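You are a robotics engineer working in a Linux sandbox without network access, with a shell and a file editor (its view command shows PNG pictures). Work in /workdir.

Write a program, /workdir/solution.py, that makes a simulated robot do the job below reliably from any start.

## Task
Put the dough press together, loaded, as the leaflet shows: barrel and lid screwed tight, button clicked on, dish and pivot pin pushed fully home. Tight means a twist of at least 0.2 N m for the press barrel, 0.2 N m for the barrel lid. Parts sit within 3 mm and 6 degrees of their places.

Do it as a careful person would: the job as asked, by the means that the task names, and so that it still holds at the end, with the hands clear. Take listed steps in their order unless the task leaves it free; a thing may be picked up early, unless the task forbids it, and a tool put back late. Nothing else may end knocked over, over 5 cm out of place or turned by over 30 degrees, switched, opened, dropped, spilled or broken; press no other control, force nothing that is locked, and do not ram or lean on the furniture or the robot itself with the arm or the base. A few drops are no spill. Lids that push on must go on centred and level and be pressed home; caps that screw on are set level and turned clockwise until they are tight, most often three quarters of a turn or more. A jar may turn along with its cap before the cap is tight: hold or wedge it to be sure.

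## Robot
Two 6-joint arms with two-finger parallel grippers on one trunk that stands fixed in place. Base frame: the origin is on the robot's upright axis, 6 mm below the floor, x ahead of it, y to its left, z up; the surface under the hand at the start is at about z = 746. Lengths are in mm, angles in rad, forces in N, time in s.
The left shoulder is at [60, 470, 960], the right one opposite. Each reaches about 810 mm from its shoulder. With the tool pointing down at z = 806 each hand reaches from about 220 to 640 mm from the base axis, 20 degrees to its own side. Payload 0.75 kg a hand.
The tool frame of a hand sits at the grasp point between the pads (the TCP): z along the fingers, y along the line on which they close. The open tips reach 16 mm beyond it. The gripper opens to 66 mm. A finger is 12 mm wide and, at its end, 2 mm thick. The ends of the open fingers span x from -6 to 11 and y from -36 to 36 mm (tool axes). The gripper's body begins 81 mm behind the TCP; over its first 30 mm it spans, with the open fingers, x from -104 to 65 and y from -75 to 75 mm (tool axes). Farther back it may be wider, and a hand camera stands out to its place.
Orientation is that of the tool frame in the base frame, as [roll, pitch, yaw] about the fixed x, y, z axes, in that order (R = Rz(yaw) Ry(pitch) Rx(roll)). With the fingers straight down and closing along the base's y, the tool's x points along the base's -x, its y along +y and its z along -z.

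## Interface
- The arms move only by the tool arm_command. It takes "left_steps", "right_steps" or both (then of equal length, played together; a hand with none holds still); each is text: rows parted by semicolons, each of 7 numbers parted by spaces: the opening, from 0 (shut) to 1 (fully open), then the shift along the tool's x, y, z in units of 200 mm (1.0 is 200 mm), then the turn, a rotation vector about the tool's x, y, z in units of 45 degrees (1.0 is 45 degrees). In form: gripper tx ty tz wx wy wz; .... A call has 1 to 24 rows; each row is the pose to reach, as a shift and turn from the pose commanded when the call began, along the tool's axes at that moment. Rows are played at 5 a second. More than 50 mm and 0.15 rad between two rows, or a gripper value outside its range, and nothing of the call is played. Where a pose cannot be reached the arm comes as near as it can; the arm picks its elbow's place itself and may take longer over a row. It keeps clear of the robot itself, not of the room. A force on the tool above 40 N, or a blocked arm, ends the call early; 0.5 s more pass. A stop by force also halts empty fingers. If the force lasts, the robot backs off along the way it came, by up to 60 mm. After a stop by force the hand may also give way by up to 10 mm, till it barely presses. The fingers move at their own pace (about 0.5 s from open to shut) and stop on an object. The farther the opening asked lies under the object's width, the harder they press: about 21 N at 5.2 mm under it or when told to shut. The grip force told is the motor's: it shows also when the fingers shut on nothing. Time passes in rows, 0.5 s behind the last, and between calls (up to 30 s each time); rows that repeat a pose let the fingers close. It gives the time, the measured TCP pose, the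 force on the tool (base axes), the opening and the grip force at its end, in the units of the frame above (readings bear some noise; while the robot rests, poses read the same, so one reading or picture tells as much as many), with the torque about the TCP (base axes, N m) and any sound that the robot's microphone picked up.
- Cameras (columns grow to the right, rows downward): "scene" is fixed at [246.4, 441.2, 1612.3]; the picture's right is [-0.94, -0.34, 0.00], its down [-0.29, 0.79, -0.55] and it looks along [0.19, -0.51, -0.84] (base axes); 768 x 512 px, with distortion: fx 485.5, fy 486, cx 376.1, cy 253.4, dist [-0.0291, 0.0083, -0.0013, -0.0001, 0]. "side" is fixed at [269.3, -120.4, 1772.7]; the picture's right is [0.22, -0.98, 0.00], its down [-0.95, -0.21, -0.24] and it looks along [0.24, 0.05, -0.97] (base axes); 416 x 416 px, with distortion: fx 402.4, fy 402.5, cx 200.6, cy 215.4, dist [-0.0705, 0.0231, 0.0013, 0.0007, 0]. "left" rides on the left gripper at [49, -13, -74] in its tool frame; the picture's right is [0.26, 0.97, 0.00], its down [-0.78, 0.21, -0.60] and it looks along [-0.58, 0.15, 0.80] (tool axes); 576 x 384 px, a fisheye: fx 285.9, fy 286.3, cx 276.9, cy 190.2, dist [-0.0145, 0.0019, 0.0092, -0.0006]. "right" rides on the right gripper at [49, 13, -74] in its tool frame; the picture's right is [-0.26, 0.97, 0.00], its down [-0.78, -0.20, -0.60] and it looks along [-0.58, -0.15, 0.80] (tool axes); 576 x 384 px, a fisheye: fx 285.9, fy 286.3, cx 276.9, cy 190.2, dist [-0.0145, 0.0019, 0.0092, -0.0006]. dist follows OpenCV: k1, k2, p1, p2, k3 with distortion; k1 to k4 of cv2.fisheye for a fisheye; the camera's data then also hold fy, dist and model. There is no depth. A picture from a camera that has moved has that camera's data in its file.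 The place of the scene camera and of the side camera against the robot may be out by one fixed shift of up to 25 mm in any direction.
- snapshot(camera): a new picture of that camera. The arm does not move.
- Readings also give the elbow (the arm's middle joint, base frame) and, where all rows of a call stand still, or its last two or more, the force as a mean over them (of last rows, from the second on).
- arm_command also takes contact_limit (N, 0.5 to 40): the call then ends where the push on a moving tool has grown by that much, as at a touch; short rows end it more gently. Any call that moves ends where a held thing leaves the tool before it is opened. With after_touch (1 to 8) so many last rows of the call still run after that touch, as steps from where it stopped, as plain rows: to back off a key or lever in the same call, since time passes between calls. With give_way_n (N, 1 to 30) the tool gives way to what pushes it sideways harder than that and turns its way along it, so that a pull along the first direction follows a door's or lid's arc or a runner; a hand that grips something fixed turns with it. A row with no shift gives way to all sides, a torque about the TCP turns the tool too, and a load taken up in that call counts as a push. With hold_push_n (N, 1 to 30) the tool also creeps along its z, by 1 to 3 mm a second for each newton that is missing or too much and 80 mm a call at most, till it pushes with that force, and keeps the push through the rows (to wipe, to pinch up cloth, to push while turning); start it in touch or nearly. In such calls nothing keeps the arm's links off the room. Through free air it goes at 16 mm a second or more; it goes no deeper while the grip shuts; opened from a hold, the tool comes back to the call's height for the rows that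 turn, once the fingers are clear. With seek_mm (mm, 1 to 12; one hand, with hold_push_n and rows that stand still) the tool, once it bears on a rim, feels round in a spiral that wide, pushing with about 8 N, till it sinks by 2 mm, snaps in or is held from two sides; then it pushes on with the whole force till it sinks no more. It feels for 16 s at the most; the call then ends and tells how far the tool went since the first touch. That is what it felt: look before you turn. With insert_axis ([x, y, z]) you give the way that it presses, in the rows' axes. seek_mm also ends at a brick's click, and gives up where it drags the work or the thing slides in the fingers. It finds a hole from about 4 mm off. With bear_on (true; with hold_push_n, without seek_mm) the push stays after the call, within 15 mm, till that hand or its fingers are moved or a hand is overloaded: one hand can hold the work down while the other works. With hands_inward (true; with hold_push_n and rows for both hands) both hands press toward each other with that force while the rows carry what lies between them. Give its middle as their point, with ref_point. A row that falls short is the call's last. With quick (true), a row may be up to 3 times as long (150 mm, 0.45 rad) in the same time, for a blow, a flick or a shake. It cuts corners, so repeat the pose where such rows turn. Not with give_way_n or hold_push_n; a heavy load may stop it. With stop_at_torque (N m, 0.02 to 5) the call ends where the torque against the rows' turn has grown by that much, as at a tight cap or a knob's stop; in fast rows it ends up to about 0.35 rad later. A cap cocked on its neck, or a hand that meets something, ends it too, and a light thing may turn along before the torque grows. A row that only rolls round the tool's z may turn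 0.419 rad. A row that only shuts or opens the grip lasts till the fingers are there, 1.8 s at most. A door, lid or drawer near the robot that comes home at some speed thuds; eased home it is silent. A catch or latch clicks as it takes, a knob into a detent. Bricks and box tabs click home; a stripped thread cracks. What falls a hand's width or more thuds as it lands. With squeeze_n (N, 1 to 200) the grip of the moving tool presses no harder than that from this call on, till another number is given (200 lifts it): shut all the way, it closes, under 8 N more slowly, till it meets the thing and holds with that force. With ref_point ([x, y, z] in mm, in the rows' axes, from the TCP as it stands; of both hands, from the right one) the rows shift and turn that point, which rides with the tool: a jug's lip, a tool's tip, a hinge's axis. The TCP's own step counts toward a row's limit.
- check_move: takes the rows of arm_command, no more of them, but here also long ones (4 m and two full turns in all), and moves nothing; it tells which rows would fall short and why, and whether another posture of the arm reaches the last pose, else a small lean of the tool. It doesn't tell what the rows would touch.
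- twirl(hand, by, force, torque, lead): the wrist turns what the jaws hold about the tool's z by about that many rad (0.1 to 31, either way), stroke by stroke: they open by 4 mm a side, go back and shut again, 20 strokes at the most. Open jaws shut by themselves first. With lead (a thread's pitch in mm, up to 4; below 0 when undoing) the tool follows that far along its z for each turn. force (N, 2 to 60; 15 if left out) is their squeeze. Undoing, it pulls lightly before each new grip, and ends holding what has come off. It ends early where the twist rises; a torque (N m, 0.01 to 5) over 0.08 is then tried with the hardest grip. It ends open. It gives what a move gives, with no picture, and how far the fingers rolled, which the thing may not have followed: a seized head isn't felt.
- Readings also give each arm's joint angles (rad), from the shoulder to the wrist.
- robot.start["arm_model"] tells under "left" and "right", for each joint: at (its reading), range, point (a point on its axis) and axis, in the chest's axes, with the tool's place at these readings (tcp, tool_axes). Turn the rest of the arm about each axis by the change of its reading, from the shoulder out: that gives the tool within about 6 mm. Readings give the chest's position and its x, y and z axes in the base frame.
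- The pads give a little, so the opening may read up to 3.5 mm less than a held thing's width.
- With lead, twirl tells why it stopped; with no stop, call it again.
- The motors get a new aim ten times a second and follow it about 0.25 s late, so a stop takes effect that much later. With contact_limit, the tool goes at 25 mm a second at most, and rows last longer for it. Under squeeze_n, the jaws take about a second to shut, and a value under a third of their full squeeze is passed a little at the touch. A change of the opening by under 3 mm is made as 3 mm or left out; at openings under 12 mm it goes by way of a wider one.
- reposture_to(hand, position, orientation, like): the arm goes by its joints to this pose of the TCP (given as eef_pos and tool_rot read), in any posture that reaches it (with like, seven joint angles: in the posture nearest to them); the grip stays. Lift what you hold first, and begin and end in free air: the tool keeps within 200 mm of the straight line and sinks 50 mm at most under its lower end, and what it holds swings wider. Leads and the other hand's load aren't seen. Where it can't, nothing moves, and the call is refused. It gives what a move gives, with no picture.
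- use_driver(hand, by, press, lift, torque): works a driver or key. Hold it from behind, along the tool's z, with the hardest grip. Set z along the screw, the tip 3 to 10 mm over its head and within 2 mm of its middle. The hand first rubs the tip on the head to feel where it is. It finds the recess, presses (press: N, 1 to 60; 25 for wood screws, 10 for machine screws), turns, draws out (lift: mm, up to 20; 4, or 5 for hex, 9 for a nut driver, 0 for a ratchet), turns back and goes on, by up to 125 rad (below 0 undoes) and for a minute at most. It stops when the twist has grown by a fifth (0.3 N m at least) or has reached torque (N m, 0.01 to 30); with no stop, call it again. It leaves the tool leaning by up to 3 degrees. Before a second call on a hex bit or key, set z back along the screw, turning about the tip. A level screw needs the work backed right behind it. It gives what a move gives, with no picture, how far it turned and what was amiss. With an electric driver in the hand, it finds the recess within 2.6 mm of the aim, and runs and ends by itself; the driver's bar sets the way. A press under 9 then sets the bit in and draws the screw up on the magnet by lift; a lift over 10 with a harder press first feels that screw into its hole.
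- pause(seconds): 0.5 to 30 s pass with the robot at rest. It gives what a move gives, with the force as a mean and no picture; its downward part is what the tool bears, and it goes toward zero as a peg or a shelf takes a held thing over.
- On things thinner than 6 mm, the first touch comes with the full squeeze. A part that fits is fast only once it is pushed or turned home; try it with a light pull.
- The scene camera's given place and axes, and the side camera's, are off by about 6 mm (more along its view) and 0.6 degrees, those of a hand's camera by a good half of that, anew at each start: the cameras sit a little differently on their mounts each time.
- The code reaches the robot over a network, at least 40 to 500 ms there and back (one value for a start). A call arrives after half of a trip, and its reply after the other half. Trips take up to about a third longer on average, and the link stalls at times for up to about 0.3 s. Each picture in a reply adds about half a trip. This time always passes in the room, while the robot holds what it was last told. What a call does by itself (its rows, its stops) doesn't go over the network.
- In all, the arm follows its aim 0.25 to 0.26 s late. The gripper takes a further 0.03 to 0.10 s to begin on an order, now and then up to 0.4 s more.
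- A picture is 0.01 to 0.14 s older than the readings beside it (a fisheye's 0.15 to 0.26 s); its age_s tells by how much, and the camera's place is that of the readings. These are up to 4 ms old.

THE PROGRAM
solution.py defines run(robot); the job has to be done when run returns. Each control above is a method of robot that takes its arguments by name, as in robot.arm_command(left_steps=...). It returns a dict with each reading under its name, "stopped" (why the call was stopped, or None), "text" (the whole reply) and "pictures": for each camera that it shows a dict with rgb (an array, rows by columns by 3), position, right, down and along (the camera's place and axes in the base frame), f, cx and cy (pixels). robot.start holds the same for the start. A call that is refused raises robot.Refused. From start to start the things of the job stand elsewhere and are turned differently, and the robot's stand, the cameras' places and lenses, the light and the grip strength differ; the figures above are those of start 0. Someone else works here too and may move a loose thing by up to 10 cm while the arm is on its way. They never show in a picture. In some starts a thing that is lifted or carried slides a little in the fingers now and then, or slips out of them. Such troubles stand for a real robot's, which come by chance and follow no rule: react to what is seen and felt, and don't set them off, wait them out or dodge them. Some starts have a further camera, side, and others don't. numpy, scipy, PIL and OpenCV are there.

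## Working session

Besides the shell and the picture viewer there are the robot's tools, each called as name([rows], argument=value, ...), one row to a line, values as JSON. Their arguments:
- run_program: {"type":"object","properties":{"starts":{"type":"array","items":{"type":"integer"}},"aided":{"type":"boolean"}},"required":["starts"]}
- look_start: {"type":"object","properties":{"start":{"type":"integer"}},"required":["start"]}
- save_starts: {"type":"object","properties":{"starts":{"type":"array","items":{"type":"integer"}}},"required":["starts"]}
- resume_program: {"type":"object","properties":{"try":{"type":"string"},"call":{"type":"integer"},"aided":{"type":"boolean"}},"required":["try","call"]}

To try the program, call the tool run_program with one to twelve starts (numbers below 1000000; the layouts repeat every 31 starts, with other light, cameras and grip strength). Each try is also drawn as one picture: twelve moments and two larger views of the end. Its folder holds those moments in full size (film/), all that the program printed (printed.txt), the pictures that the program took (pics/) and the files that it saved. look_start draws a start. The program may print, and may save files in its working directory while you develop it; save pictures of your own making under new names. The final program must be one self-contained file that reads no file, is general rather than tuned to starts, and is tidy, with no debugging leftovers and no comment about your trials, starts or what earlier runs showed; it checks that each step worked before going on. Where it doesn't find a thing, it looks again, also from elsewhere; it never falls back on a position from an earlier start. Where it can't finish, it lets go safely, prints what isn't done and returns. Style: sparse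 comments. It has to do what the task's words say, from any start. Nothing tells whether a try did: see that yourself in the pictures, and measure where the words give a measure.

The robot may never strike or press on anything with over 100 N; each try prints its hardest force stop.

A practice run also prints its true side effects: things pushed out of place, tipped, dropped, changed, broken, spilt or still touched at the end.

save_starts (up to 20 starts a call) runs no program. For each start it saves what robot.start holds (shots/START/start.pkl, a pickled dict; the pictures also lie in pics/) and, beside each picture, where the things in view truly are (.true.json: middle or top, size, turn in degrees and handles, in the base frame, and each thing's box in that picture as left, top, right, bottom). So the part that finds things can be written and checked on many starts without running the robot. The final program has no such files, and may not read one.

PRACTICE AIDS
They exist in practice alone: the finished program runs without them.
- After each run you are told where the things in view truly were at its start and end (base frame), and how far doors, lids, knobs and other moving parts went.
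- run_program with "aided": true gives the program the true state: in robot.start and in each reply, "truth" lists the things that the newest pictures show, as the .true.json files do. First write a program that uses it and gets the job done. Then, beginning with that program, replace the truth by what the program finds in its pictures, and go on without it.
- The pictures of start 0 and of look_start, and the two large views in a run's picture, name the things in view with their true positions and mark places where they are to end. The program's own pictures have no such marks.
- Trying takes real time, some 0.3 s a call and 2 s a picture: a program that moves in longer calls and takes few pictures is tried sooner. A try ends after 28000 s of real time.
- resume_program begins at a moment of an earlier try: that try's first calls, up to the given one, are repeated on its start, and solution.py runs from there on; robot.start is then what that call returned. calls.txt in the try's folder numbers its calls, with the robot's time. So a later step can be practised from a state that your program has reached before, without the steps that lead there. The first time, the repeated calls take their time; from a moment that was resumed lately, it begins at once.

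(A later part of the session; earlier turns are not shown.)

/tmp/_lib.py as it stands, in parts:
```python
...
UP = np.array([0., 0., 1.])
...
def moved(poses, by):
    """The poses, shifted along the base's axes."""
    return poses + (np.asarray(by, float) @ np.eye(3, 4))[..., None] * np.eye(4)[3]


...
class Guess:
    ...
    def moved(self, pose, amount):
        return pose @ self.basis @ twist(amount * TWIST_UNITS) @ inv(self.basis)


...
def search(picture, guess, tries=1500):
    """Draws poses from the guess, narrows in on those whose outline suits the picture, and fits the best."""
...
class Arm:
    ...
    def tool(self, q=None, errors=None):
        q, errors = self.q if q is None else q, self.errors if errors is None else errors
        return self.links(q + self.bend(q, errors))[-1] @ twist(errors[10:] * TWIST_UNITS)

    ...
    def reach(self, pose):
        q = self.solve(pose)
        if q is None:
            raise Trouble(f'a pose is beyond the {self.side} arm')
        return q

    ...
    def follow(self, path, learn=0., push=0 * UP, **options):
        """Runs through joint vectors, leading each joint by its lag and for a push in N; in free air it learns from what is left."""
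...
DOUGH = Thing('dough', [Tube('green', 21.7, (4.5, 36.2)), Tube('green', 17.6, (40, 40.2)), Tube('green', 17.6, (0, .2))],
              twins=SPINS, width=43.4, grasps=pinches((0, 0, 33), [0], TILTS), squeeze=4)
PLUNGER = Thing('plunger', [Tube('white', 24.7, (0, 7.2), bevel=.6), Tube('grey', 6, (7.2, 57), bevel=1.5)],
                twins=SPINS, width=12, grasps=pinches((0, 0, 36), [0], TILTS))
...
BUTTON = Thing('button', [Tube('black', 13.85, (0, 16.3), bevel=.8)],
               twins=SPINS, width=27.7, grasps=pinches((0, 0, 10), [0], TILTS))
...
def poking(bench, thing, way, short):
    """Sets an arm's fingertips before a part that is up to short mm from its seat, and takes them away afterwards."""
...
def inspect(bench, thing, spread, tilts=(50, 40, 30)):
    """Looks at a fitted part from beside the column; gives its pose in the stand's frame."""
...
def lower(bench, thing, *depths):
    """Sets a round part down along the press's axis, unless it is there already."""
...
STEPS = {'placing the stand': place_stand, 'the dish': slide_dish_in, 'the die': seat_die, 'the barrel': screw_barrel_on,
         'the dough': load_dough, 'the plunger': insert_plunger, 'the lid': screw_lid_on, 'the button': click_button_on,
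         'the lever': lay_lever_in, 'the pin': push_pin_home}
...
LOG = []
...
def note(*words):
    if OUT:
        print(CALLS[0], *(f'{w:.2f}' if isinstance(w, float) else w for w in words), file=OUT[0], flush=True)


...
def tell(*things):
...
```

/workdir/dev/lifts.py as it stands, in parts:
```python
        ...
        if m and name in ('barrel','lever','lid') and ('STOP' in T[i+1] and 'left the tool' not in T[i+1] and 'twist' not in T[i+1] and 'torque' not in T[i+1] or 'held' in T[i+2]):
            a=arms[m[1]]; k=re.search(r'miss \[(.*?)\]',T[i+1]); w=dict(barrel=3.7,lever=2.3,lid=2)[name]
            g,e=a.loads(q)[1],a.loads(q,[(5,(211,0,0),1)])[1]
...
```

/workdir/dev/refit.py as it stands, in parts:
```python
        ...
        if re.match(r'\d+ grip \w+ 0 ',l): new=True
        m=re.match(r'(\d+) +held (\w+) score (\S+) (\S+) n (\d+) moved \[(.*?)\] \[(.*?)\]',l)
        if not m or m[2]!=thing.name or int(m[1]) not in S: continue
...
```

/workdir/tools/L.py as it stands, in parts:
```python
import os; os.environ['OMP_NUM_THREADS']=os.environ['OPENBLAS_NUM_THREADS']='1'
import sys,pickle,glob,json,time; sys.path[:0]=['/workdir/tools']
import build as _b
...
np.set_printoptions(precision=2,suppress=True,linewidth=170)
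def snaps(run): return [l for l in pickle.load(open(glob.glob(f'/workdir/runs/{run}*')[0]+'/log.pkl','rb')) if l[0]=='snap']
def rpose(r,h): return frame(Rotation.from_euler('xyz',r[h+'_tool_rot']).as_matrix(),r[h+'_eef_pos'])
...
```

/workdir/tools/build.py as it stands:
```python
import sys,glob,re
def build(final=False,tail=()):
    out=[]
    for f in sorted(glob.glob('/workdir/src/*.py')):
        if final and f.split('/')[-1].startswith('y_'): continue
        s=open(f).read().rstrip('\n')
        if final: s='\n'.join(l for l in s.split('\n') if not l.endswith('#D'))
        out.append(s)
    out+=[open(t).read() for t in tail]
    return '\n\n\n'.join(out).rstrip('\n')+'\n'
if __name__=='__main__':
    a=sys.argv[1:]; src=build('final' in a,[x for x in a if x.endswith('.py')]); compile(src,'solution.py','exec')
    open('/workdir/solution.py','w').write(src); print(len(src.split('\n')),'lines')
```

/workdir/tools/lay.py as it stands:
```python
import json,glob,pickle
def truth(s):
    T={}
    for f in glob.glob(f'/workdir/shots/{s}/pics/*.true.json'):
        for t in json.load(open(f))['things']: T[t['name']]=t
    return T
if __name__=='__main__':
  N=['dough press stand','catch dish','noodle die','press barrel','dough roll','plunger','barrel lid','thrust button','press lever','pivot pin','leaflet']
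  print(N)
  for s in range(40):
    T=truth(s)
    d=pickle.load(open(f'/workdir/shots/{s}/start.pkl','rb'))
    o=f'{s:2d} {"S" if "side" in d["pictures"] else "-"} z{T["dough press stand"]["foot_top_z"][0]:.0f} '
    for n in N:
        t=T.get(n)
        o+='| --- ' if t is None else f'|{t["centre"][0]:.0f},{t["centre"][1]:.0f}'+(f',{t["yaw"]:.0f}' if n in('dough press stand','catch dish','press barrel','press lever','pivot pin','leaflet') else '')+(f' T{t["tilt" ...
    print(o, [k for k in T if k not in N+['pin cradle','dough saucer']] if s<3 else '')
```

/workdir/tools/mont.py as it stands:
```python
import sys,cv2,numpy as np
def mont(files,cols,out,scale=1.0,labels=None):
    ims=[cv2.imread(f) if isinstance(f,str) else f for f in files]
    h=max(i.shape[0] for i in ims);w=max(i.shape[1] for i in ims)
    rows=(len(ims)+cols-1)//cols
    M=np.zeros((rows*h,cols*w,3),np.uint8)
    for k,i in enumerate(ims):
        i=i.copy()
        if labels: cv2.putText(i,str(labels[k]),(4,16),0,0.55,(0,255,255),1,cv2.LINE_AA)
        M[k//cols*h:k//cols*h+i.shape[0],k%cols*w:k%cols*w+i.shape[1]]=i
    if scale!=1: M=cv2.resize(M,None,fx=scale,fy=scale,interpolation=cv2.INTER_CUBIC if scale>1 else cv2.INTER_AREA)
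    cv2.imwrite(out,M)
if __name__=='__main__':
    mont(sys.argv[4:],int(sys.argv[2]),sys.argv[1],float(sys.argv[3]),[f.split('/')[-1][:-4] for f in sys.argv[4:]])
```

run_program(starts=[28,29,32,33,34,36,37,40,41,43,44,53], aided=true)

```text
start 28: the program ran to its end; ended at 1452 s after 803 calls; force stops 1, the hardest at 40 N; side effects: none; picture: runs/052_start28/film.png
truly, at the start (base frame, mm): dough press stand middle [315.0, 261.0, 845.0], turned -13.0 degrees; catch dish middle [292.0, 403.0, 750.0], turned 76.0 degrees; noodle die middle [568.0, 102.0, 749.0], turned -113.0 degrees; dough roll middle [459.0, 458.0, 767.0], turned -88.0 degrees; plunger middle [288.0, 103.0, 770.0], turned -86.0 degrees; press lever middle [435.0, 52.0, 753.0], turned -58.0 degrees; pivot pin middle [326.0, -24.0, 756.0], turned -90.0 degrees; press barrel middle [559.0, 343.0, 770.0], turned -134.0 degrees; barrel lid middle [327.0, -107.0, 751.0], turned -7.0 degrees; thrust button middle [510.0, -84.0, 750.0], turned 83.0 degrees; pin cradle middle [323.0, -25.0, 750.0], turned -89.0 degrees; dough saucer middle [459.0, 458.0, 748.0], turned -88.0 degrees
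truly, at the end (base frame, mm): dough press stand middle [426.0, 88.0, 845.0], turned -69.0 degrees; catch dish middle [402.0, 101.0, 765.0], turned 111.0 degrees; noodle die middle [422.0, 111.0, 814.0], turned -91.0 degrees; dough roll middle [424.0, 109.0, 840.0], turned -132.0 degrees; plunger middle [422.0, 110.0, 888.0], turned -63.0 degrees; press lever middle [418.0, 125.0, 934.0], turned -69.0 degrees; pivot pin middle [443.0, 41.0, 935.0], turned -71.0 degrees; press barrel middle [423.0, 111.0, 842.0], turned 13.0 degrees; barrel lid middle [423.0, 111.0, 884.0], turned 16.0 degrees; thrust button middle [423.0, 111.0, 918.0], turned 14.0 degrees; pink tray middle [333.0, -399.0, 757.0], turned -91.0 degrees; dough saucer middle [459.0, 458.0, 748.0], turned -88.0 degrees; tiffin lid middle [530.0, -467.0, 756.0], turned -91.0 degrees; blue tiffin tin middle [532.0, -307.0, 763.0], turned -1.0 degrees; folded teal t-shirt middle [444.0, 690.0, 771.0]; folded grey t-shirt middle [439.0, 684.0, 751.0]

start 29: the program ran to its end; ended at 1103 s after 601 calls; force stops 0; side effects: none; picture: runs/052_start29/film.png
truly, at the start (base frame, mm): dough press stand middle [272.0, 86.0, 841.0], turned -115.0 degrees; catch dish middle [282.0, 280.0, 746.0], turned 4.0 degrees; noodle die middle [531.0, 47.0, 745.0], turned 111.0 degrees; dough roll middle [399.0, 336.0, 763.0], turned -86.0 degrees; plunger middle [434.0, -12.0, 766.0], turned 152.0 degrees; press lever middle [527.0, -173.0, 749.0], turned -85.0 degrees; pivot pin middle [368.0, -197.0, 752.0], turned -130.0 degrees; press barrel middle [461.0, 222.0, 766.0], turned 87.0 degrees; barrel lid middle [315.0, -93.0, 747.0], turned 37.0 degrees; thrust button middle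 [410.0, -81.0, 746.0], turned 100.0 degrees; blue tiffin tin middle [467.0, -425.0, 759.0], turned -5.0 degrees; tiffin lid middle [454.0, -584.0, 752.0], turned -95.0 degrees; pink tray middle [262.0, -503.0, 753.0], turned -95.0 degrees; dough saucer middle [399.0, 336.0, 744.0], turned -86.0 degrees; pin cradle middle [365.0, -196.0, 746.0], turned -129.0 degrees
truly, at the end (base frame, mm): dough press stand middle [339.0, 62.0, 841.0], turned -111.0 degrees; catch dish middle [331.0, 88.0, 761.0], turned 69.0 degrees; noodle die middle [351.0, 81.0, 810.0], turned 98.0 degrees; dough roll middle [351.0, 82.0, 837.0], turned -170.0 degrees; plunger middle [352.0, 81.0, 885.0], turned 144.0 degrees; press lever middle [358.0, 95.0, 930.0], turned -112.0 degrees; pivot pin middle [320.0, 16.0, 931.0], turned -114.0 degrees; press barrel middle [351.0, 81.0, 838.0], turned 26.0 degrees; barrel lid middle [351.0, 81.0, 880.0], turned -14.0 degrees; thrust button middle [352.0, 81.0, 913.0], turned 82.0 degrees; blue tiffin tin middle [467.0, -425.0, 759.0], turned -5.0 degrees; dough saucer middle [399.0, 336.0, 744.0], turned -86.0 degrees; folded teal t-shirt middle [451.0, 575.0, 767.0]; pink tray middle [262.0, -503.0, 753.0], turned -95.0 degrees; folded grey t-shirt middle [445.0, 570.0, 747.0]; tiffin lid middle [454.0, -584.0, 752.0], turned -95.0 degrees

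start 32: the program ran to its end; ended at 938 s after 521 calls; force stops 0; side effects: none; picture: runs/052_start32/film.png
truly, at the start (base frame, mm): dough press stand middle [454.0, 145.0, 837.0], turned -36.0 degrees; catch dish middle [336.0, 417.0, 743.0], turned 70.0 degrees; noodle die middle [281.0, 46.0, 741.0], turned 34.0 degrees; dough roll middle [475.0, 403.0, 759.0], turned -81.0 degrees; plunger middle [328.0, -47.0, 763.0], turned -103.0 degrees; press lever middle [507.0, -109.0, 745.0], turned -78.0 degrees; pivot pin middle [433.0, -94.0, 748.0], turned -84.0 degrees; press barrel middle [238.0, 292.0, 763.0], turned -14.0 degrees; barrel lid middle [265.0, -144.0, 744.0], turned -89.0 degrees; thrust button middle [606.0, -121.0, 742.0], turned 138.0 degrees; pin cradle middle [431.0, -95.0, 742.0], turned -83.0 degrees; blue tiffin tin middle [542.0, -358.0, 755.0], turned 6.0 degrees; pink tray middle [355.0, -474.0, 749.0], turned -84.0 degrees; dough saucer middle [475.0, 403.0, 741.0], turned -81.0 degrees
truly, at the end (base frame, mm): dough press stand middle [433.0, 111.0, 837.0], turned -24.0 degrees; catch dish middle [405.0, 105.0, 758.0], turned 156.0 degrees; noodle die middle [414.0, 125.0, 806.0], turned -52.0 degrees; dough roll middle [416.0, 125.0, 833.0], turned -105.0 degrees; plunger middle [415.0, 125.0, 881.0], turned -84.0 degrees; press lever middle [400.0, 132.0, 926.0], turned -24.0 degrees; pivot pin middle [478.0, 91.0, 927.0], turned -27.0 degrees; press barrel middle [415.0, 125.0, 834.0], turned -159.0 degrees; barrel lid middle [415.0, 125.0, 876.0], turned 51.0 degrees; thrust button middle [415.0, 125.0, 910.0], turned 132.0 degrees; pink tray middle [355.0, -474.0, 749.0], turned -84.0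 degrees; dough saucer middle [475.0, 403.0, 741.0], turned -81.0 degrees; folded teal t-shirt middle [338.0, 621.0, 764.0]; folded grey t-shirt middle [334.0, 614.0, 744.0]; blue tiffin tin middle [542.0, -358.0, 755.0], turned 6.0 degrees; tiffin lid middle [559.0, -518.0, 748.0], turned -84.0 degrees

start 33: the program ran to its end; ended at 1230 s after 668 calls; force stops 0; side effects: none; picture: runs/052_start33/film.png
truly, at the start (base frame, mm): dough press stand middle [506.0, 50.0, 850.0], turned -79.0 degrees; catch dish middle [509.0, 222.0, 756.0], turned -85.0 degrees; noodle die middle [361.0, 18.0, 755.0], turned -51.0 degrees; dough roll middle [627.0, 330.0, 772.0], turned -107.0 degrees; plunger middle [425.0, -95.0, 776.0], turned -1.0 degrees; press lever middle [646.0, -95.0, 759.0], turned -97.0 degrees; pivot pin middle [559.0, -219.0, 761.0], turned -120.0 degrees; press barrel middle [668.0, 106.0, 776.0], turned 60.0 degrees; barrel lid middle [357.0, -194.0, 757.0], turned 122.0 degrees; thrust button middle [361.0, 188.0, 756.0], turned 142.0 degrees; folded teal t-shirt middle [575.0, 586.0, 777.0]; folded grey t-shirt middle [569.0, 580.0, 757.0]; pin cradle middle [556.0, -219.0, 755.0], turned -119.0 degrees
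truly, at the end (base frame, mm): dough press stand middle [420.0, 28.0, 850.0], turned -56.0 degrees; catch dish middle [394.0, 38.0, 771.0], turned -56.0 degrees; noodle die middle [412.0, 50.0, 820.0], turned -115.0 degrees; dough roll middle [410.0, 49.0, 847.0], turned -147.0 degrees; plunger middle [412.0, 50.0, 895.0], turned -28.0 degrees; press lever middle [404.0, 63.0, 940.0], turned -56.0 degrees; pivot pin middle [447.0, -13.0, 940.0], turned -58.0 degrees; press barrel middle [412.0, 50.0, 848.0], turned 100.0 degrees; barrel lid middle [412.0, 50.0, 889.0], turned -64.0 degrees; thrust button middle [412.0, 50.0, 924.0], turned 161.0 degrees; pink tray middle [422.0, -498.0, 762.0], turned -93.0 degrees; folded teal t-shirt middle [575.0, 586.0, 777.0]; folded grey t-shirt middle [569.0, 580.0, 757.0]; blue tiffin tin middle [625.0, -413.0, 768.0], turned -3.0 degrees; dough saucer middle [627.0, 330.0, 754.0], turned -107.0 degrees; tiffin lid middle [617.0, -572.0, 761.0], turned -93.0 degrees

start 34: the program ran to its end; ended at 981 s after 561 calls; force stops 0; side effects: none; picture: runs/052_start34/film.png
truly, at the start (base frame, mm): dough press stand middle [478.0, 78.0, 851.0], turned -113.0 degrees; catch dish middle [317.0, 337.0, 757.0], turned -101.0 degrees; noodle die middle [448.0, 323.0, 756.0], turned 70.0 degrees; dough roll middle [470.0, 469.0, 773.0], turned -81.0 degrees; plunger middle [329.0, 77.0, 777.0], turned -89.0 degrees; press lever middle [635.0, -22.0, 760.0], turned -84.0 degrees; pivot pin middle [533.0, -101.0, 762.0], turned -75.0 degrees; press barrel middle [576.0, 359.0, 777.0], turned 70.0 degrees; barrel lid middle [411.0, -94.0, 758.0], turned 22.0 degrees; thrust button middle [340.0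, -27.0, 757.0], turned 124.0 degrees; pin cradle middle [531.0, -103.0, 756.0], turned -74.0 degrees; dough saucer middle [470.0, 469.0, 755.0], turned -81.0 degrees; pink tray middle [458.0, -396.0, 763.0], turned -83.0 degrees; blue tiffin tin middle [644.0, -279.0, 769.0], turned 7.0 degrees
truly, at the end (base frame, mm): dough press stand middle [386.0, 61.0, 851.0], turned -94.0 degrees; catch dish middle [371.0, 83.0, 772.0], turned -94.0 degrees; noodle die middle [393.0, 82.0, 821.0], turned 176.0 degrees; dough roll middle [394.0, 85.0, 847.0], turned -163.0 degrees; plunger middle [393.0, 83.0, 895.0], turned -94.0 degrees; press lever middle [395.0, 98.0, 940.0], turned -94.0 degrees; pivot pin middle [383.0, 12.0, 942.0], turned -95.0 degrees; press barrel middle [393.0, 83.0, 849.0], turned 44.0 degrees; barrel lid middle [393.0, 83.0, 890.0], turned 64.0 degrees; thrust button middle [393.0, 83.0, 924.0], turned 153.0 degrees; pink tray middle [458.0, -396.0, 763.0], turned -83.0 degrees; dough saucer middle [470.0, 469.0, 755.0], turned -81.0 degrees; folded teal t-shirt middle [431.0, 698.0, 778.0]; folded grey t-shirt middle [426.0, 691.0, 758.0]; tiffin lid middle [662.0, -438.0, 762.0], turned -83.0 degrees; blue tiffin tin middle [644.0, -279.0, 769.0], turned 7.0 degrees

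start 36: the program ran to its end; ended at 1274 s after 610 calls; force stops 0; side effects: none; picture: runs/052_start36/film.png
truly, at the start (base frame, mm): dough press stand middle [428.0, 53.0, 847.0], turned 84.0 degrees; catch dish middle [521.0, 240.0, 752.0], turned 94.0 degrees; noodle die middle [342.0, 374.0, 751.0], turned -101.0 degrees; dough roll middle [462.0, 365.0, 769.0], turned -96.0 degrees; plunger middle [297.0, 159.0, 772.0], turned -87.0 degrees; press lever middle [552.0, -161.0, 755.0], turned -99.0 degrees; pivot pin middle [456.0, -167.0, 758.0], turned -126.0 degrees; press barrel middle [378.0, 245.0, 772.0], turned -93.0 degrees; barrel lid middle [273.0, -168.0, 753.0], turned 11.0 degrees; thrust button middle [275.0, 43.0, 752.0], turned 93.0 degrees; pin cradle middle [454.0, -166.0, 752.0], turned -125.0 degrees; dough saucer middle [462.0, 365.0, 750.0], turned -96.0 degrees; blue tiffin tin middle [514.0, -404.0, 765.0], turned -5.0 degrees
truly, at the end (base frame, mm): dough press stand middle [404.0, 66.0, 847.0], turned -16.0 degrees; catch dish middle [378.0, 57.0, 767.0], turned 164.0 degrees; noodle die middle [384.0, 78.0, 816.0], turned 149.0 degrees; dough roll middle [385.0, 77.0, 843.0], turned -112.0 degrees; plunger middle [383.0, 78.0, 891.0], turned -58.0 degrees; press lever middle [368.0, 82.0, 936.0], turned -16.0 degrees; pivot pin middle [451.0, 53.0, 937.0], turned -18.0 degrees; press barrel middle [384.0, 77.0, 844.0], turned -58.0 degrees; barrel lid middle [384.0, 77.0, 886.0], turned -84.0 degrees; thrust button middle [383.0, 78.0, 919.0], turned 91.0 degrees; pink tray middle [308.0, -481.0, 759.0], turned -95.0 degrees; dough saucer middle [462.0, 365.0, 750.0], turned -96.0 degrees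; blue tiffin tin middle [514.0, -404.0, 765.0], turned -5.0 degrees; tiffin lid middle [500.0, -564.0, 758.0], turned -95.0 degrees; folded teal t-shirt middle [502.0, 596.0, 773.0]; folded grey t-shirt middle [496.0, 590.0, 753.0]

start 37: the program ran to its end; ended at 1082 s after 587 calls; force stops 0; side effects: none; picture: runs/052_start37/film.png
truly, at the start (base frame, mm): dough press stand middle [546.0, 27.0, 844.0], turned -85.0 degrees; catch dish middle [291.0, 255.0, 749.0], turned 170.0 degrees; noodle die middle [402.0, 37.0, 748.0], turned -41.0 degrees; dough roll middle [423.0, 233.0, 766.0], turned -104.0 degrees; plunger middle [291.0, -33.0, 769.0], turned -118.0 degrees; press lever middle [516.0, -252.0, 752.0], turned -76.0 degrees; pivot pin middle [314.0, -253.0, 755.0], turned -89.0 degrees; press barrel middle [270.0, 64.0, 769.0], turned 158.0 degrees; barrel lid middle [398.0, -176.0, 750.0], turned -109.0 degrees; thrust button middle [289.0, -144.0, 749.0], turned 148.0 degrees; pin cradle middle [312.0, -254.0, 749.0], turned -88.0 degrees; dough saucer middle [423.0, 233.0, 747.0], turned -104.0 degrees
truly, at the end (base frame, mm): dough press stand middle [412.0, 28.0, 844.0], turned -35.0 degrees; catch dish middle [384.0, 27.0, 764.0], turned -35.0 degrees; noodle die middle [396.0, 45.0, 813.0], turned -153.0 degrees; dough roll middle [399.0, 45.0, 840.0], turned -133.0 degrees; plunger middle [397.0, 45.0, 888.0], turned -84.0 degrees; press lever middle [384.0, 54.0, 933.0], turned -35.0 degrees; pivot pin middle [452.0, -1.0, 934.0], turned -37.0 degrees; press barrel middle [396.0, 45.0, 841.0], turned -146.0 degrees; barrel lid middle [396.0, 45.0, 883.0], turned 47.0 degrees; thrust button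 middle [396.0, 45.0, 917.0], turned 80.0 degrees; folded teal t-shirt middle [459.0, 478.0, 770.0]; folded grey t-shirt middle [453.0, 472.0, 750.0]; blue tiffin tin middle [499.0, -521.0, 762.0], turned -3.0 degrees; pink tray middle [295.0, -604.0, 756.0], turned -93.0 degrees; pin cradle middle [312.0, -255.0, 749.0], turned -88.0 degrees; dough saucer middle [423.0, 233.0, 747.0], turned -104.0 degrees

start 40: the program ran to its end; ended at 1050 s after 622 calls; force stops 0; side effects: none; picture: runs/052_start40/film.png
truly, at the start (base frame, mm): dough press stand middle [381.0, 22.0, 851.0], turned 172.0 degrees; catch dish middle [409.0, 331.0, 757.0], turned -169.0 degrees; noodle die middle [599.0, 169.0, 755.0], turned 66.0 degrees; dough roll middle [591.0, 318.0, 773.0], turned -84.0 degrees; plunger middle [356.0, 188.0, 777.0], turned -16.0 degrees; press lever middle [595.0, -128.0, 759.0], turned -120.0 degrees; pivot pin middle [478.0, -204.0, 762.0], turned -111.0 degrees; press barrel middle [633.0, 43.0, 777.0], turned 106.0 degrees; barrel lid middle [328.0, -188.0, 758.0], turned -174.0 degrees; thrust button middle [439.0, 185.0, 756.0], turned -92.0 degrees; pin cradle middle [475.0, -204.0, 756.0], turned -110.0 degrees; dough saucer middle [591.0, 318.0, 755.0], turned -84.0 degrees
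truly, at the end (base frame, mm): dough press stand middle [380.0, -42.0, 851.0], turned -83.0 degrees; catch dish middle [361.0, -22.0, 772.0], turned -83.0 degrees; noodle die middle [382.0, -19.0, 820.0], turned 69.0 degrees; dough roll middle [380.0, -19.0, 848.0], turned -124.0 degrees; plunger middle [383.0, -19.0, 896.0], turned -55.0 degrees; press lever middle [380.0, -4.0, 941.0], turned -82.0 degrees; pivot pin middle [386.0, -92.0, 941.0], turned -85.0 degrees; press barrel middle [383.0, -19.0, 848.0], turned 56.0 degrees; barrel lid middle [383.0, -19.0, 890.0], turned 89.0 degrees; thrust button middle [383.0, -19.0, 925.0], turned -145.0 degrees; pink tray middle [408.0, -512.0, 763.0], turned -89.0 degrees; folded teal t-shirt middle [484.0, 580.0, 778.0]; folded grey t-shirt middle [478.0, 574.0, 758.0]; blue tiffin tin middle [604.0, -413.0, 769.0], turned 1.0 degrees; pin cradle middle [476.0, -203.0, 756.0], turned -111.0 degrees; dough saucer middle [591.0, 318.0, 755.0], turned -84.0 degrees

start 41: the program ran to its end; ended at 1260 s after 668 calls; force stops 0; side effects: none; picture: runs/052_start41/film.png
truly, at the start (base frame, mm): dough press stand middle [464.0, 6.0, 851.0], turned -93.0 degrees; catch dish middle [316.0, 68.0, 757.0], turned -69.0 degrees; noodle die middle [386.0, 222.0, 756.0], turned -91.0 degrees; dough roll middle [584.0, 285.0, 773.0], turned -94.0 degrees; plunger middle [325.0, -126.0, 777.0], turned 132.0 degrees; press lever middle [581.0, -217.0, 760.0], turned -72.0 degrees; pivot pin middle [359.0, -238.0, 762.0], turned -62.0 degrees; press barrel middle [507.0, 166.0, 777.0], turned -61.0 degrees; barrel lid middle [473.0, -182.0, 758.0], turned -94.0 degrees; thrust button middle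 [587.0, 164.0, 757.0], turned -128.0 degrees; pin cradle middle [357.0, -241.0, 756.0], turned -61.0 degrees; dough saucer middle [584.0, 285.0, 755.0], turned -94.0 degrees; blue tiffin tin middle [542.0, -476.0, 769.0], turned -3.0 degrees; pink tray middle [339.0, -560.0, 763.0], turned -93.0 degrees; leaflet middle [762.0, 77.0, 881.0], turned -94.0 degrees
truly, at the end (base frame, mm): dough press stand middle [388.0, 27.0, 851.0], turned -68.0 degrees; catch dish middle [364.0, 43.0, 772.0], turned -68.0 degrees; noodle die middle [384.0, 50.0, 821.0], turned 126.0 degrees; dough roll middle [383.0, 51.0, 847.0], turned -142.0 degrees; plunger middle [384.0, 51.0, 895.0], turned 166.0 degrees; press lever middle [380.0, 65.0, 940.0], turned -69.0 degrees; pivot pin middle [405.0, -19.0, 942.0], turned -71.0 degrees; press barrel middle [384.0, 50.0, 849.0], turned 171.0 degrees; barrel lid middle [384.0, 50.0, 891.0], turned -43.0 degrees; thrust button middle [384.0, 51.0, 924.0], turned -155.0 degrees; folded teal t-shirt middle [499.0, 523.0, 778.0]; pink tray middle [339.0, -560.0, 763.0], turned -93.0 degrees; folded grey t-shirt middle [493.0, 517.0, 758.0]; blue tiffin tin middle [542.0, -476.0, 769.0], turned -3.0 degrees; pin cradle middle [357.0, -241.0, 756.0], turned -61.0 degrees; tiffin lid middle [533.0, -636.0, 762.0], turned -93.0 degrees

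start 43: the program ran to its end; ended at 1059 s after 564 calls; force stops 0; side effects: none; picture: runs/052_start43/film.png
truly, at the start (base frame, mm): dough press stand middle [387.0, 135.0, 837.0], turned -178.0 degrees; catch dish middle [261.0, 389.0, 743.0], turned -77.0 degrees; noodle die middle [262.0, 137.0, 742.0], turned -176.0 degrees; dough roll middle [449.0, 292.0, 759.0], turned -70.0 degrees; plunger middle [236.0, 20.0, 763.0], turned 158.0 degrees; press lever middle [513.0, -140.0, 746.0], turned -88.0 degrees; pivot pin middle [394.0, -117.0, 748.0], turned -112.0 degrees; press barrel middle [306.0, 280.0, 763.0], turned -174.0 degrees; barrel lid middle [418.0, -13.0, 744.0], turned 161.0 degrees; thrust button middle [205.0, -91.0, 743.0], turned 168.0 degrees; pin cradle middle [391.0, -118.0, 742.0], turned -111.0 degrees; dough saucer middle [449.0, 292.0, 741.0], turned -70.0 degrees; blue tiffin tin middle [514.0, -408.0, 755.0], turned 2.0 degrees
truly, at the end (base frame, mm): dough press stand middle [419.0, 20.0, 837.0], turned -103.0 degrees; catch dish middle [408.0, 44.0, 758.0], turned 77.0 degrees; noodle die middle [430.0, 40.0, 807.0], turned -118.0 degrees; dough roll middle [431.0, 38.0, 833.0], turned -65.0 degrees; plunger middle [430.0, 40.0, 881.0], turned -95.0 degrees; press lever middle [434.0, 56.0, 926.0], turned -104.0 degrees; pivot pin middle [407.0, -28.0, 928.0], turned -106.0 degrees; press barrel middle [429.0, 40.0, 835.0], turned 71.0 degrees; barrel lid middle [429.0, 40.0, 877.0], turned -130.0 degrees; thrust button middle [430.0, 40.0, 910.0], turned 66.0 degrees; pink tray middle [320.0, -511.0, 749.0], turned -88.0 degrees; folded teal t-shirt middle [374.0, 583.0, 764.0]; blue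 tiffin tin middle [514.0, -408.0, 755.0], turned 2.0 degrees; folded grey t-shirt middle [369.0, 576.0, 744.0]; dough saucer middle [449.0, 292.0, 741.0], turned -70.0 degrees; tiffin lid middle [520.0, -568.0, 748.0], turned -88.0 degrees

start 44: the program ran to its end; ended at 1094 s after 596 calls; force stops 0; side effects: none; picture: runs/052_start44/film.png
truly, at the start (base frame, mm): dough press stand middle [548.0, -45.0, 852.0], turned -103.0 degrees; catch dish middle [423.0, 121.0, 757.0], turned -5.0 degrees; noodle die middle [336.0, 7.0, 756.0], turned -132.0 degrees; dough roll middle [603.0, 216.0, 774.0], turned -116.0 degrees; plunger middle [367.0, -90.0, 777.0], turned -65.0 degrees; press lever middle [677.0, -274.0, 760.0], turned -92.0 degrees; pivot pin middle [539.0, -270.0, 763.0], turned -129.0 degrees; press barrel middle [691.0, -68.0, 778.0], turned -144.0 degrees; barrel lid middle [383.0, -186.0, 759.0], turned -18.0 degrees; thrust button middle [490.0, -175.0, 757.0], turned -102.0 degrees; pin cradle middle [536.0, -270.0, 757.0], turned -127.0 degrees; dough saucer middle [603.0, 216.0, 755.0], turned -116.0 degrees
truly, at the end (base frame, mm): dough press stand middle [415.0, 29.0, 852.0], turned -70.0 degrees; catch dish middle [391.0, 45.0, 772.0], turned 110.0 degrees; noodle die middle [411.0, 51.0, 821.0], turned 43.0 degrees; dough roll middle [409.0, 53.0, 848.0], turned -137.0 degrees; plunger middle [411.0, 53.0, 896.0], turned -43.0 degrees; press lever middle [407.0, 67.0, 941.0], turned -70.0 degrees; pivot pin middle [432.0, -17.0, 942.0], turned -70.0 degrees; press barrel middle [411.0, 52.0, 849.0], turned -164.0 degrees; barrel lid middle [411.0, 52.0, 891.0], turned 22.0 degrees; thrust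 button middle [411.0, 53.0, 925.0], turned -44.0 degrees; pink tray middle [368.0, -599.0, 764.0], turned -96.0 degrees; folded teal t-shirt middle [581.0, 475.0, 779.0]; folded grey t-shirt middle [575.0, 469.0, 759.0]; blue tiffin tin middle [575.0, -525.0, 770.0], turned -6.0 degrees; pin cradle middle [536.0, -271.0, 757.0], turned -128.0 degrees; tiffin lid middle [558.0, -684.0, 763.0], turned -96.0 degrees

start 53: the program ran to its end; ended at 1161 s after 631 calls; force stops 0; side effects: none; picture: runs/052_start53/film.png
truly, at the start (base frame, mm): dough press stand middle [486.0, 87.0, 841.0], turned 91.0 degrees; catch dish middle [377.0, 326.0, 747.0], turned -98.0 degrees; noodle die middle [270.0, 254.0, 746.0], turned 124.0 degrees; dough roll middle [505.0, 271.0, 763.0], turned -106.0 degrees; plunger middle [362.0, -61.0, 767.0], turned 121.0 degrees; press lever middle [519.0, -200.0, 750.0], turned -109.0 degrees; pivot pin middle [375.0, -186.0, 752.0], turned -129.0 degrees; press barrel middle [307.0, 105.0, 767.0], turned -83.0 degrees; barrel lid middle [264.0, -122.0, 748.0], turned -63.0 degrees; thrust button middle [377.0, 201.0, 747.0], turned -122.0 degrees; blue tiffin tin middle [492.0, -456.0, 759.0], turned -5.0 degrees; pink tray middle [286.0, -533.0, 753.0], turned -95.0 degrees; dough saucer middle [505.0, 271.0, 745.0], turned -106.0 degrees; tiffin lid middle [477.0, -616.0, 752.0], turned -95.0 degrees; pin cradle middle [372.0, -185.0, 746.0], turned -128.0 degrees; leaflet middle [694.0, -19.0, 871.0], turned -96.0 degrees
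truly, at the end (base frame, mm): dough press stand middle [397.0, 21.0, 841.0], turned -50.0 degrees; catch dish middle [370.0, 28.0, 762.0], turned -50.0 degrees; noodle die middle [387.0, 41.0, 811.0], turned -23.0 degrees; plunger middle [387.0, 42.0, 882.0], turned 114.0 degrees; press lever middle [377.0, 54.0, 927.0], turned -50.0 degrees; pivot pin middle [428.0, -17.0, 931.0], turned -51.0 degrees; press barrel middle [386.0, 41.0, 839.0], turned -159.0 degrees; barrel lid middle [386.0, 41.0, 880.0], turned 83.0 degrees; thrust button middle [386.0, 42.0, 911.0], turned -25.0 degrees; blue tiffin tin middle [492.0, -456.0, 759.0], turned -5.0 degrees; folded teal t-shirt middle [484.0, 544.0, 768.0]; pink tray middle [286.0, -533.0, 753.0], turned -95.0 degrees; folded grey t-shirt middle [478.0, 538.0, 748.0]; tiffin lid middle [477.0, -616.0, 752.0], turned -95.0 degrees; dough saucer middle [505.0, 271.0, 745.0], turned -106.0 degrees; pin cradle middle [371.0, -186.0, 746.0], turned -127.0 degrees
```

```bash
cd /workdir; python3 tools/sum.py '052_*' | cut -c1-260; cat runs/052_*/printed.txt; python3 tools/sum.py '052_start53' x | tail -1; grep -n "JAB" -A1 runs/052_start53/out.txt
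```

```text
052_start28 ~lev ~dis 
  !92 'stopped in row 6 (left hand): the force on the tool passed its limit at 40 N (the readings are from after the stop)') place_stand>make_stroke>glide>follow>send
   ~bar ~plu sta@212 
  !220 'stopped in row 6 (left hand): the held thing left the tool') slide_dish_in>fetch>pick>glide>follow>send
   dis[1.9 -0.4 1.3] dis[1.8 -0.4 0.8] dis@309 die@332 ~bar T0.41 bar@463 dou@491 
  !518 'the plunger is not in its place') insert_plunger>unfit
   plu@592 T0.35 lid@702 J22 but@735 lev[-0.6 -0.3 -0.7] lev@766 pin[-0.3 -0.8 -0.2] pin@801
052_start29 sta@91 dis[1.3 -0.4 1.0] dis@124 die@146 ~bar T0.45 bar@272 dou@295 plu@325 T0.43 lid@428 J22 but@462 ~lev 
  !478 'no free way for the left arm') lay_lever_in>fetch_lever>fetch>pick>take_hold>travel
   ~lev lev[-1.2 0.1 -0.4] lev@563 pin[-0.5 -0.4 -0.1] pin@599
052_start32 ~plu sta@92 dis[-1.7 -0.1 0.4] dis@130 die@153 T0.53 bar@250 dou@275 plu@305 T0.61 lid@409 J22 but@440 ~lev lev[-0.8 -0.2 -1.4] lev@488 pin[-0.9 -0.1 -0.2] pin@519
052_start33 ~die 
  !58 'stopped in row 6 (right hand): the held thing left the tool') place_stand>set_aside>pick>glide>follow>send
   ~die ~plu sta@155 dis[0.0 -0.0 0.3] dis@190 die@217 <bar T0.42 bar@335 dou@360 plu@390 
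  !397 'stopped in row 6 (right hand): the held thing left the tool') screw_lid_on>lower>fetch>pick>glide>follow>send
   T0.38 lid@546 J22 but@580 <lev ~lev lev[0.4 -0.3 -1.9] lev@637 pin[-0.4 -0.4 -0.0] pin@666
052_start34 ~plu ~but sta@107 dis[1.8 -0.1 0.6] dis@140 die@165 ~bar T0.4 bar@293 dou@317 plu@343 ~lid T0.41 lid@456 J22 but@486 <lev lev[0.3 0.5 0.4] lev@530 pin[-0.3 -0.1 -0.1] pin@559
052_start36 ~but ~bar 
  !93 'the barrel is not where it was') place_stand>set_aside>pick>take_hold
   ~plu sta@187 dis[-1.2 0.0 0.7] dis@221 die@245 T0.41 bar@342 dou@368 plu@396 T0.38 lid@495 J22 but@528 ~lev lev[-1.1 -0.3 -1.2] lev@578 pin[-0.6 0.1 -0.3] pin@608
052_start37 ~bar ~die ~plu sta@124 dis[-0.1 0.0 0.5] dis@159 die@185 ~bar T0.39 bar@318 dou@343 plu@372 T0.41 lid@476 J22 but@507 ~lev lev[-0.4 -0.3 -2.0] lev@554 pin[-0.6 -0.4 -0.1] pin@585
052_start40 ~plu ~lid sta@138 
  !146 'stopped in row 5 (left hand): the held thing left the tool') slide_dish_in>fetch>pick>glide>follow>send
   dis[-0.1 -0.3 0.8] dis@220 die@243 <bar T0.08 T0.48 bar@365 dou@391 plu@418 T0.06 T0.42 lid@528 J22 but@562 lev[-0.1 -0.3 -2.0] lev@592 pin[0.0 -0.5 -0.0] pin@620
052_start41 ~dis sta@93 dis[-2.1 -0.1 0.3] dis@128 die@156 T0.24 T0.1 ~bar T0.37 bar@397 dou@422 plu@452 T0.38 lid@554 J22 but@588 ~lev lev[-0.7 -0.0 -1.5] lev@637 pin[-0.8 -0.6 -0.1] pin@666
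052_start43 ~bar ~lid ~die sta@138 dis[1.4 0. 0.5] dis@173 die@195 T0.39 bar@295 dou@319 plu@347 T0.37 lid@447 J22 J28 but@481 ~lev lev[-0.5 -0.1 -1.0] lev@526 pin[-0.5 -0.3 0.] pin@562
052_start44 ~dis ~die ~plu sta@138 dis[-0.0 -0.0 0.4] dis@173 die@196 <bar T0.44 bar@310 dou@337 plu@366 T0.41 lid@477 J22 but@509 <lev ~lev lev[-1.1 0.1 -0.9] lev@566 pin[-0.1 -0.0 -0.0] pin@594
052_start53 ~bar ~but ~plu ~bar ~lid sta@197 dis[-1.2 -0.0 0.8] dis@232 die@257 T0.68 bar@355 dou@381 plu@408 T0.36 T0.63 lid@518 J22 J28 J35 but@554 ~lev lev[-1.1 -0.3 -4.4] lev@600 pin[-0.5 -0.6 -0.1] pin@629
  =dish [-0.2 -21.2 24]y0t0 [15 32] die [0.8 0.2 73]y27t0 [65 80] barrel [0.1 -0.6 101]y-109t0 [63 139] dough [2.2 0.3 98]y-77t0 [78 118] plunger [-0 0.8 144]y164t0 [116 173] lid [0.1 -0.6 142]y133t0 [133 152] button [-0.7 0.1 173]y25t0 [165 182] lever [-15.6 0.9 189]y0t3 [171 208] pin [71.5 -5.7 193]y-1t88 [180 207]
890:549 JAB 22 
891-549 TRUE plunger [  0.6  -0.6 146. ] yaw 165 tilt 0 [118. 175.]
892:550 JAB 28 
893-550 TRUE plunger [  0.6  -0.6 145. ] yaw 165 tilt 0 [116. 173.]
894:551 JAB 35 snap
895-551 TRUE plunger [  0.6  -0.6 145. ] yaw 165 tilt 0 [117. 174.]
```

```bash
cd /workdir && cat > dev/dent.py <<'EOF'
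import sys,re; sys.path.insert(0,'/workdir/tools')
from L import *
for d in sorted(sum((glob.glob('/workdir/runs/'+g) for g in sys.argv[1].split(',')),[])):
    t=open(d+'/out.txt').read()
    if 'JAB' not in t: continue
    out=[]; 
    for m in re.finditer(r'JAB (\d+) ?(\w*)|TRUE plunger .*\[(\d+)\.\d* +(\d+)\.\d* *\]|(FINAL)|SEEN (lever|button|plunger) \[(.*?)\]|TRUE (lever) \[(.*?)\]',t):
        if m[1]: out.append('J'+m[1])
        elif m[3]: out.append('%.1f'%((int(m[3])+int(m[4])-57)/2))
        elif m[5]: out.append('|')
        elif m[6]: out.append(m[6][0]+'%+.1f'%float(m[7].split()[2]))
        elif '|' in out: out.append('lever '+m[9].split()[2])
    i=t.index('JAB'); g=[l for l in t[:i].split('\n') if ' glide ' in l][-1]; q=[l for l in t[:i].split('\n') if ' travel ' in l][-1]
    side=g.split()[2]; p=np.array(re.search(r'\[(.*?)\]',g)[1].split(),float)
    print(d[-11:],side[0],'r %.0f'%norm(p[:2]-[60,470*(1 if side=='left' else -1)]),'missz',re.search(r'miss \[(.*?)\]',g)[1].split()[2],' '.join(out))
EOF
python3 dev/dent.py '043_*,045_*,052_*'; grep -h "JAB\|TRUE plunger" runs/03[1-3]*/out.txt | head -5; grep -n "FINAL" -A8 runs/027_start[1256]/out.txt | grep "plunger\|dough" | cut -c1-150
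```

```text
043_start11 r r 571 missz -0.51 137.5 134.0 130.5 127.5 125.5 124.0 p+4.4 124.0 b-0.8 J22 119.0 l+0.6 | 120.0 lever 195.
043_start14 l r 528 missz -1.5 137.5 134.5 132.0 129.0 126.0 124.0 121.0 121.0 p+1.6 121.0 b+0.1 J22 115.5 J28 116.0 J35 118.0 l-2.9 | 118.0 lever 191.
043_start15 l r 532 missz 0.58 141.0 137.0 135.0 133.0 127.5 123.5 119.5 118.5 p-0.7 118.5 b-0.1 J22 119.0 l-1.7 | 119.0 lever 192.
043_start16 l r 553 missz 0.37 140.0 132.0 127.0 122.0 122.0 p+2.5 122.0 b+2.5 J22 119.0 l-1.5 | 118.0 lever 192.
043_start17 l r 535 missz 2.02 140.0 135.0 133.5 132.0 129.5 128.5 126.5 124.5 122.5 122.0 p+2.2 122.0 b+1.9 J22 119.0 l-1.2 | 120.0 lever 193.
043_start18 l r 529 missz 0.44 136.0 133.5 133.5 132.0 131.0 128.0 127.0 123.5 121.0 121.0 p-2.0 121.0 b-0.8 J22 119.0 l-2.1 | 119.0 lever 193.
043_start19 l r 543 missz -0.09 138.5 133.5 131.0 129.0 126.5 124.5 123.0 122.5 p+2.4 122.5 b+0.1 J22 120.0 l-2.6 | 119.0 lever 192.
043_start20 l r 511 missz 0.68 137.5 135.0 134.0 131.5 131.5 130.0 128.5 126.0 124.0 123.5 123.0 p+3.0 123.0 b-0.3 J22 120.0 l-0.9 | 119.0 lever 192.
043_start21 l r 497 missz 0.36 138.5 134.0 131.0 129.0 126.5 124.5 123.0 123.0 p+3.1 123.0 b-0.1 J22 120.0 l-1.9 | 119.0 lever 192.
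045_start23 l r 523 missz 0.57 138.0 134.5 132.5 130.5 127.5 124.5 122.0 121.5 p+1.7 121.5 b-0.5 J22 119.0 l-1.8 | 118.0 lever 191.
045_start24 l r 517 missz 0.29 139.0 135.5 132.5 130.5 129.5 128.5 127.5 126.0 125.0 124.5 p+4.5 124.5 b-0.6 J22 118.0 l+0.3 | 120.0 lever 194.
045_start25 l r 532 missz 1.61 140.0 135.0 131.5 129.0 126.5 125.0 125.0 p+5.2 125.0 b+2.1 J22 119.0 l-1.4 | 118.5 lever 192.
045_start26 l r 561 missz 1.35 140.5 135.5 133.5 131.5 128.5 127.5 123.0 123.0 p+3.2 123.0 b+1.6 J22 120.0 l-1.4 | 119.0 lever 193.
045_start27 l r 547 missz 0.4 139.0 134.0 131.0 129.0 127.0 125.0 123.0 122.0 p+1.8 122.0 b+0.2 J22 118.0 l+0.4 | 118.0 lever 193.
045_start29 l r 492 missz 1.32 139.0 135.5 133.0 131.5 129.5 127.0 126.0 124.0 122.0 122.0 p+3.3 122.0 b+0.7 J22 119.0 | 119.0 lever 10.
045_start30 l r 537 missz 1.45 138.0 134.0 131.5 129.0 125.5 123.5 121.0 119.5 p+1.0 119.5 b-0.2 J22 118.0 l-0.9 | 119.0 lever 194.
045_start31 l r 550 missz 2.24 139.0 136.0 134.5 132.0 131.0 128.5 126.5 124.5 124.5 p+5.2 124.5 b+2.6 J22 119.0 l-0.6 | 120.0 lever 193.
045_start35 l r 534 missz 1.52 140.0 135.0 130.0 126.0 122.0 122.0 p+2.5 122.0 b+0.6 J22 118.0 J28 119.0 l-1.6 | 118.0 lever 191.
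045_start38 l r 562 missz 2.29 138.5 133.5 133.0 131.0 131.0 129.5 126.5 124.5 123.0 121.5 121.5 p+1.8 121.5 b+1.4 J22 119.0 l-1.6 | 118.0 lever 192.
045_start39 l r 550 missz -0.03 142.0 134.5 129.5 126.0 122.5 121.0 p+1.1 121.0 b+0.2 J22 119.0 l-1.6 | 118.5 lever 192.
052_start28 l r 515 missz -0.86 140.5 134.5 132.5 130.5 128.5 127.0 125.5 125.5 p+6.9 125.5 127.5 128.5 130.5 133.0 138.5 145.5 136.5 133.5 132.0 130.5 128.0 125.5 123.5 122.0 121.5 p+2.4 121.5 b+2.3 J22 117.0 l-0.8 | 117.0 lever 192.
052_start29 l r 485 missz 2.08 140.0 136.0 134.0 132.5 131.0 128.5 125.5 123.5 122.5 122.0 p+3.7 122.0 b+2.4 J22 119.0 l-0.5 | 118.0 lever 192.
052_start32 l r 501 missz 1.73 139.5 136.0 133.5 132.5 130.5 128.5 126.0 123.5 123.5 p+4.0 123.5 b+4.2 J22 120.0 l-1.4 | 118.0 lever 192.
052_start33 l r 549 missz 0.72 141.5 138.0 137.0 133.5 131.0 128.5 125.5 122.5 123.0 p+2.8 123.0 b+2.4 J22 119.5 l-1.9 | 119.5 lever 193.
052_start34 l r 515 missz -0.31 140.0 134.0 129.0 127.0 125.0 123.0 122.5 p+3.5 122.5 b+2.8 J22 120.0 l+0.4 | 119.0 lever 192.
052_start36 l r 516 missz 1.99 139.0 135.0 132.0 129.0 126.0 123.0 121.0 121.0 p+1.6 121.0 b+1.5 J22 119.0 l-1.3 | 118.0 lever 192.
052_start37 l r 541 missz 1.38 138.5 135.0 132.0 130.0 128.0 126.0 123.5 122.0 120.5 p+1.0 120.5 b+0.2 J22 119.0 l-2.1 | 118.0 lever 192.
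052_start40 r r 548 missz 1.68 141.0 136.0 132.0 129.5 126.5 123.0 123.0 p+3.6 123.0 b+2.0 J22 119.0 l-2.0 | 120.0 lever 193.
052_start41 l r 530 missz 2.02 140.0 134.0 131.0 128.0 127.0 127.5 123.0 123.0 p+2.7 123.0 b+3.0 J22 120.0 l-1.6 | 119.0 lever 192.
052_start43 l r 558 missz 1.61 138.5 135.0 133.0 131.5 129.5 126.5 124.5 124.0 p+4.5 124.0 b+1.4 J22 117.0 J28 120.0 l-1.0 | 119.0 lever 192.
052_start44 l r 551 missz 2.48 138.0 135.0 133.0 131.0 129.0 126.5 124.5 123.0 122.5 p+1.6 122.5 b-0.2 J22 119.0 l-0.9 | 119.0 lever 192.
052_start53 l r 535 missz 0.41 139.0 134.0 132.0 128.0 125.0 121.0 121.0 p+0.4 121.0 b+0.4 J22 118.0 J28 116.0 J35 117.0 l-4.5 | 116.0 lever 189.
637 TRUE plunger [  0.1   0.7 145. ] yaw 27 tilt 0 [117. 174.]
621 TRUE plunger [ -0.9  -1.  148. ] yaw 22 tilt 0 [120. 177.]
627 TRUE plunger [  0.1   0.7 148. ] yaw 29 tilt 0 [120. 177.]
runs/027_start1/out.txt-1062-623 TRUE dough [-1.1 -2.4 97. ] yaw -52 tilt 0 [ 77. 117.]
runs/027_start1/out.txt-1063-623 TRUE plunger [  0.9   0.1 144. ] yaw -17 tilt 0 [115. 172.]
runs/027_start2/out.txt-1148-721 TRUE dough [ 0.3  1.5 98. ] yaw -81 tilt 0 [ 78. 118.]
runs/027_start2/out.txt-1149-721 TRUE plunger [  0.1  -0.7 145. ] yaw 29 tilt 0 [116. 173.]
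runs/027_start5/out.txt-1382-864 TRUE dough [-2.3  0.8 97. ] yaw -98 tilt 0 [ 77. 118.]
runs/027_start5/out.txt-1383-864 TRUE plunger [ -0.9   0.6 144. ] yaw -43 tilt 0 [116. 173.]
runs/027_start6/out.txt-1161-693 TRUE dough [ 1.3  1.6 97. ] yaw -116 tilt 0 [ 77. 117.]
runs/027_start6/out.txt-1162-693 TRUE plunger [  0.5   1.  143. ] yaw -44 tilt 0 [115. 172.]
```

```bash
cd /workdir && cat > dev/t1.py <<'EOF'
def click_button_on(bench):
    lower(bench, BUTTON, 4, 5.5)
    inspect(bench, BUTTON, (1.5, 1.5, 3, 2, 2, .1))
    with poking(bench, BUTTON, -UP, 5) as arm:
        for depth, rows in ((30, 1), (38, 1), (46, 1), (46, 2)):
            if 'snap' not in arm.heard:
                arm.follow([arm.reach(moved(arm.tool(arm.aim), -depth * UP))] * rows + [arm.aim])
                note('JAB', depth, arm.heard, rows, len(LOG[-1][3])); tell(PLUNGER, DOUGH, BUTTON)
    inspect(bench, BUTTON, (1.5, 1.5, 3, 2, 2, .1))
STEPS['the button'] = click_button_on
del STEPS['the pin']
EOF
python3 tools/build.py dev/t_run.py dev/t1.py
```

```text
2355 lines
```

resume_program(try="052_start53", call=518, aided=true)

```text
start 53: the program ran to its end; ended at 1126 s after 88 calls; force stops 0; side effects: none; picture: runs/053_start53/film.png
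truly, at the start (base frame, mm): dough press stand middle [486.0, 87.0, 841.0], turned 91.0 degrees; catch dish middle [377.0, 326.0, 747.0], turned -98.0 degrees; noodle die middle [270.0, 254.0, 746.0], turned 124.0 degrees; dough roll middle [505.0, 271.0, 763.0], turned -106.0 degrees; plunger middle [362.0, -61.0, 767.0], turned 121.0 degrees; press lever middle [519.0, -200.0, 750.0], turned -109.0 degrees; pivot pin middle [375.0, -186.0, 752.0], turned -129.0 degrees; press barrel middle [307.0, 105.0, 767.0], turned -83.0 degrees; barrel lid middle [264.0, -122.0, 748.0], turned -63.0 degrees; thrust button middle [377.0, 201.0, 747.0], turned -122.0 degrees; blue tiffin tin middle [492.0, -456.0, 759.0], turned -5.0 degrees; pink tray middle [286.0, -533.0, 753.0], turned -95.0 degrees; dough saucer middle [505.0, 271.0, 745.0], turned -106.0 degrees; tiffin lid middle [477.0, -616.0, 752.0], turned -95.0 degrees; pin cradle middle [372.0, -185.0, 746.0], turned -128.0 degrees; leaflet middle [694.0, -19.0, 871.0], turned -96.0 degrees
truly, at the end (base frame, mm): dough press stand middle [394.0, 21.0, 841.0], turned -52.0 degrees; catch dish middle [367.0, 28.0, 762.0], turned -51.0 degrees; noodle die middle [384.0, 41.0, 811.0], turned -25.0 degrees; plunger middle [384.0, 41.0, 885.0], turned 113.0 degrees; press lever middle [375.0, 53.0, 930.0], turned -52.0 degrees; pivot pin middle [375.0, -186.0, 752.0], turned -130.0 degrees; press barrel middle [384.0, 41.0, 839.0], turned -160.0 degrees; barrel lid middle [384.0, 41.0, 880.0], turned 81.0 degrees; thrust button middle [384.0, 41.0, 914.0], turned -25.0 degrees; blue tiffin tin middle [492.0, -456.0, 759.0], turned -5.0 degrees; folded teal t-shirt middle [484.0, 544.0, 768.0]; pink tray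 middle [286.0, -533.0, 753.0], turned -95.0 degrees; folded grey t-shirt middle [478.0, 538.0, 748.0]; tiffin lid middle [477.0, -616.0, 752.0], turned -95.0 degrees; dough saucer middle [505.0, 271.0, 745.0], turned -106.0 degrees; pin cradle middle [372.0, -185.0, 746.0], turned -128.0 degrees
```

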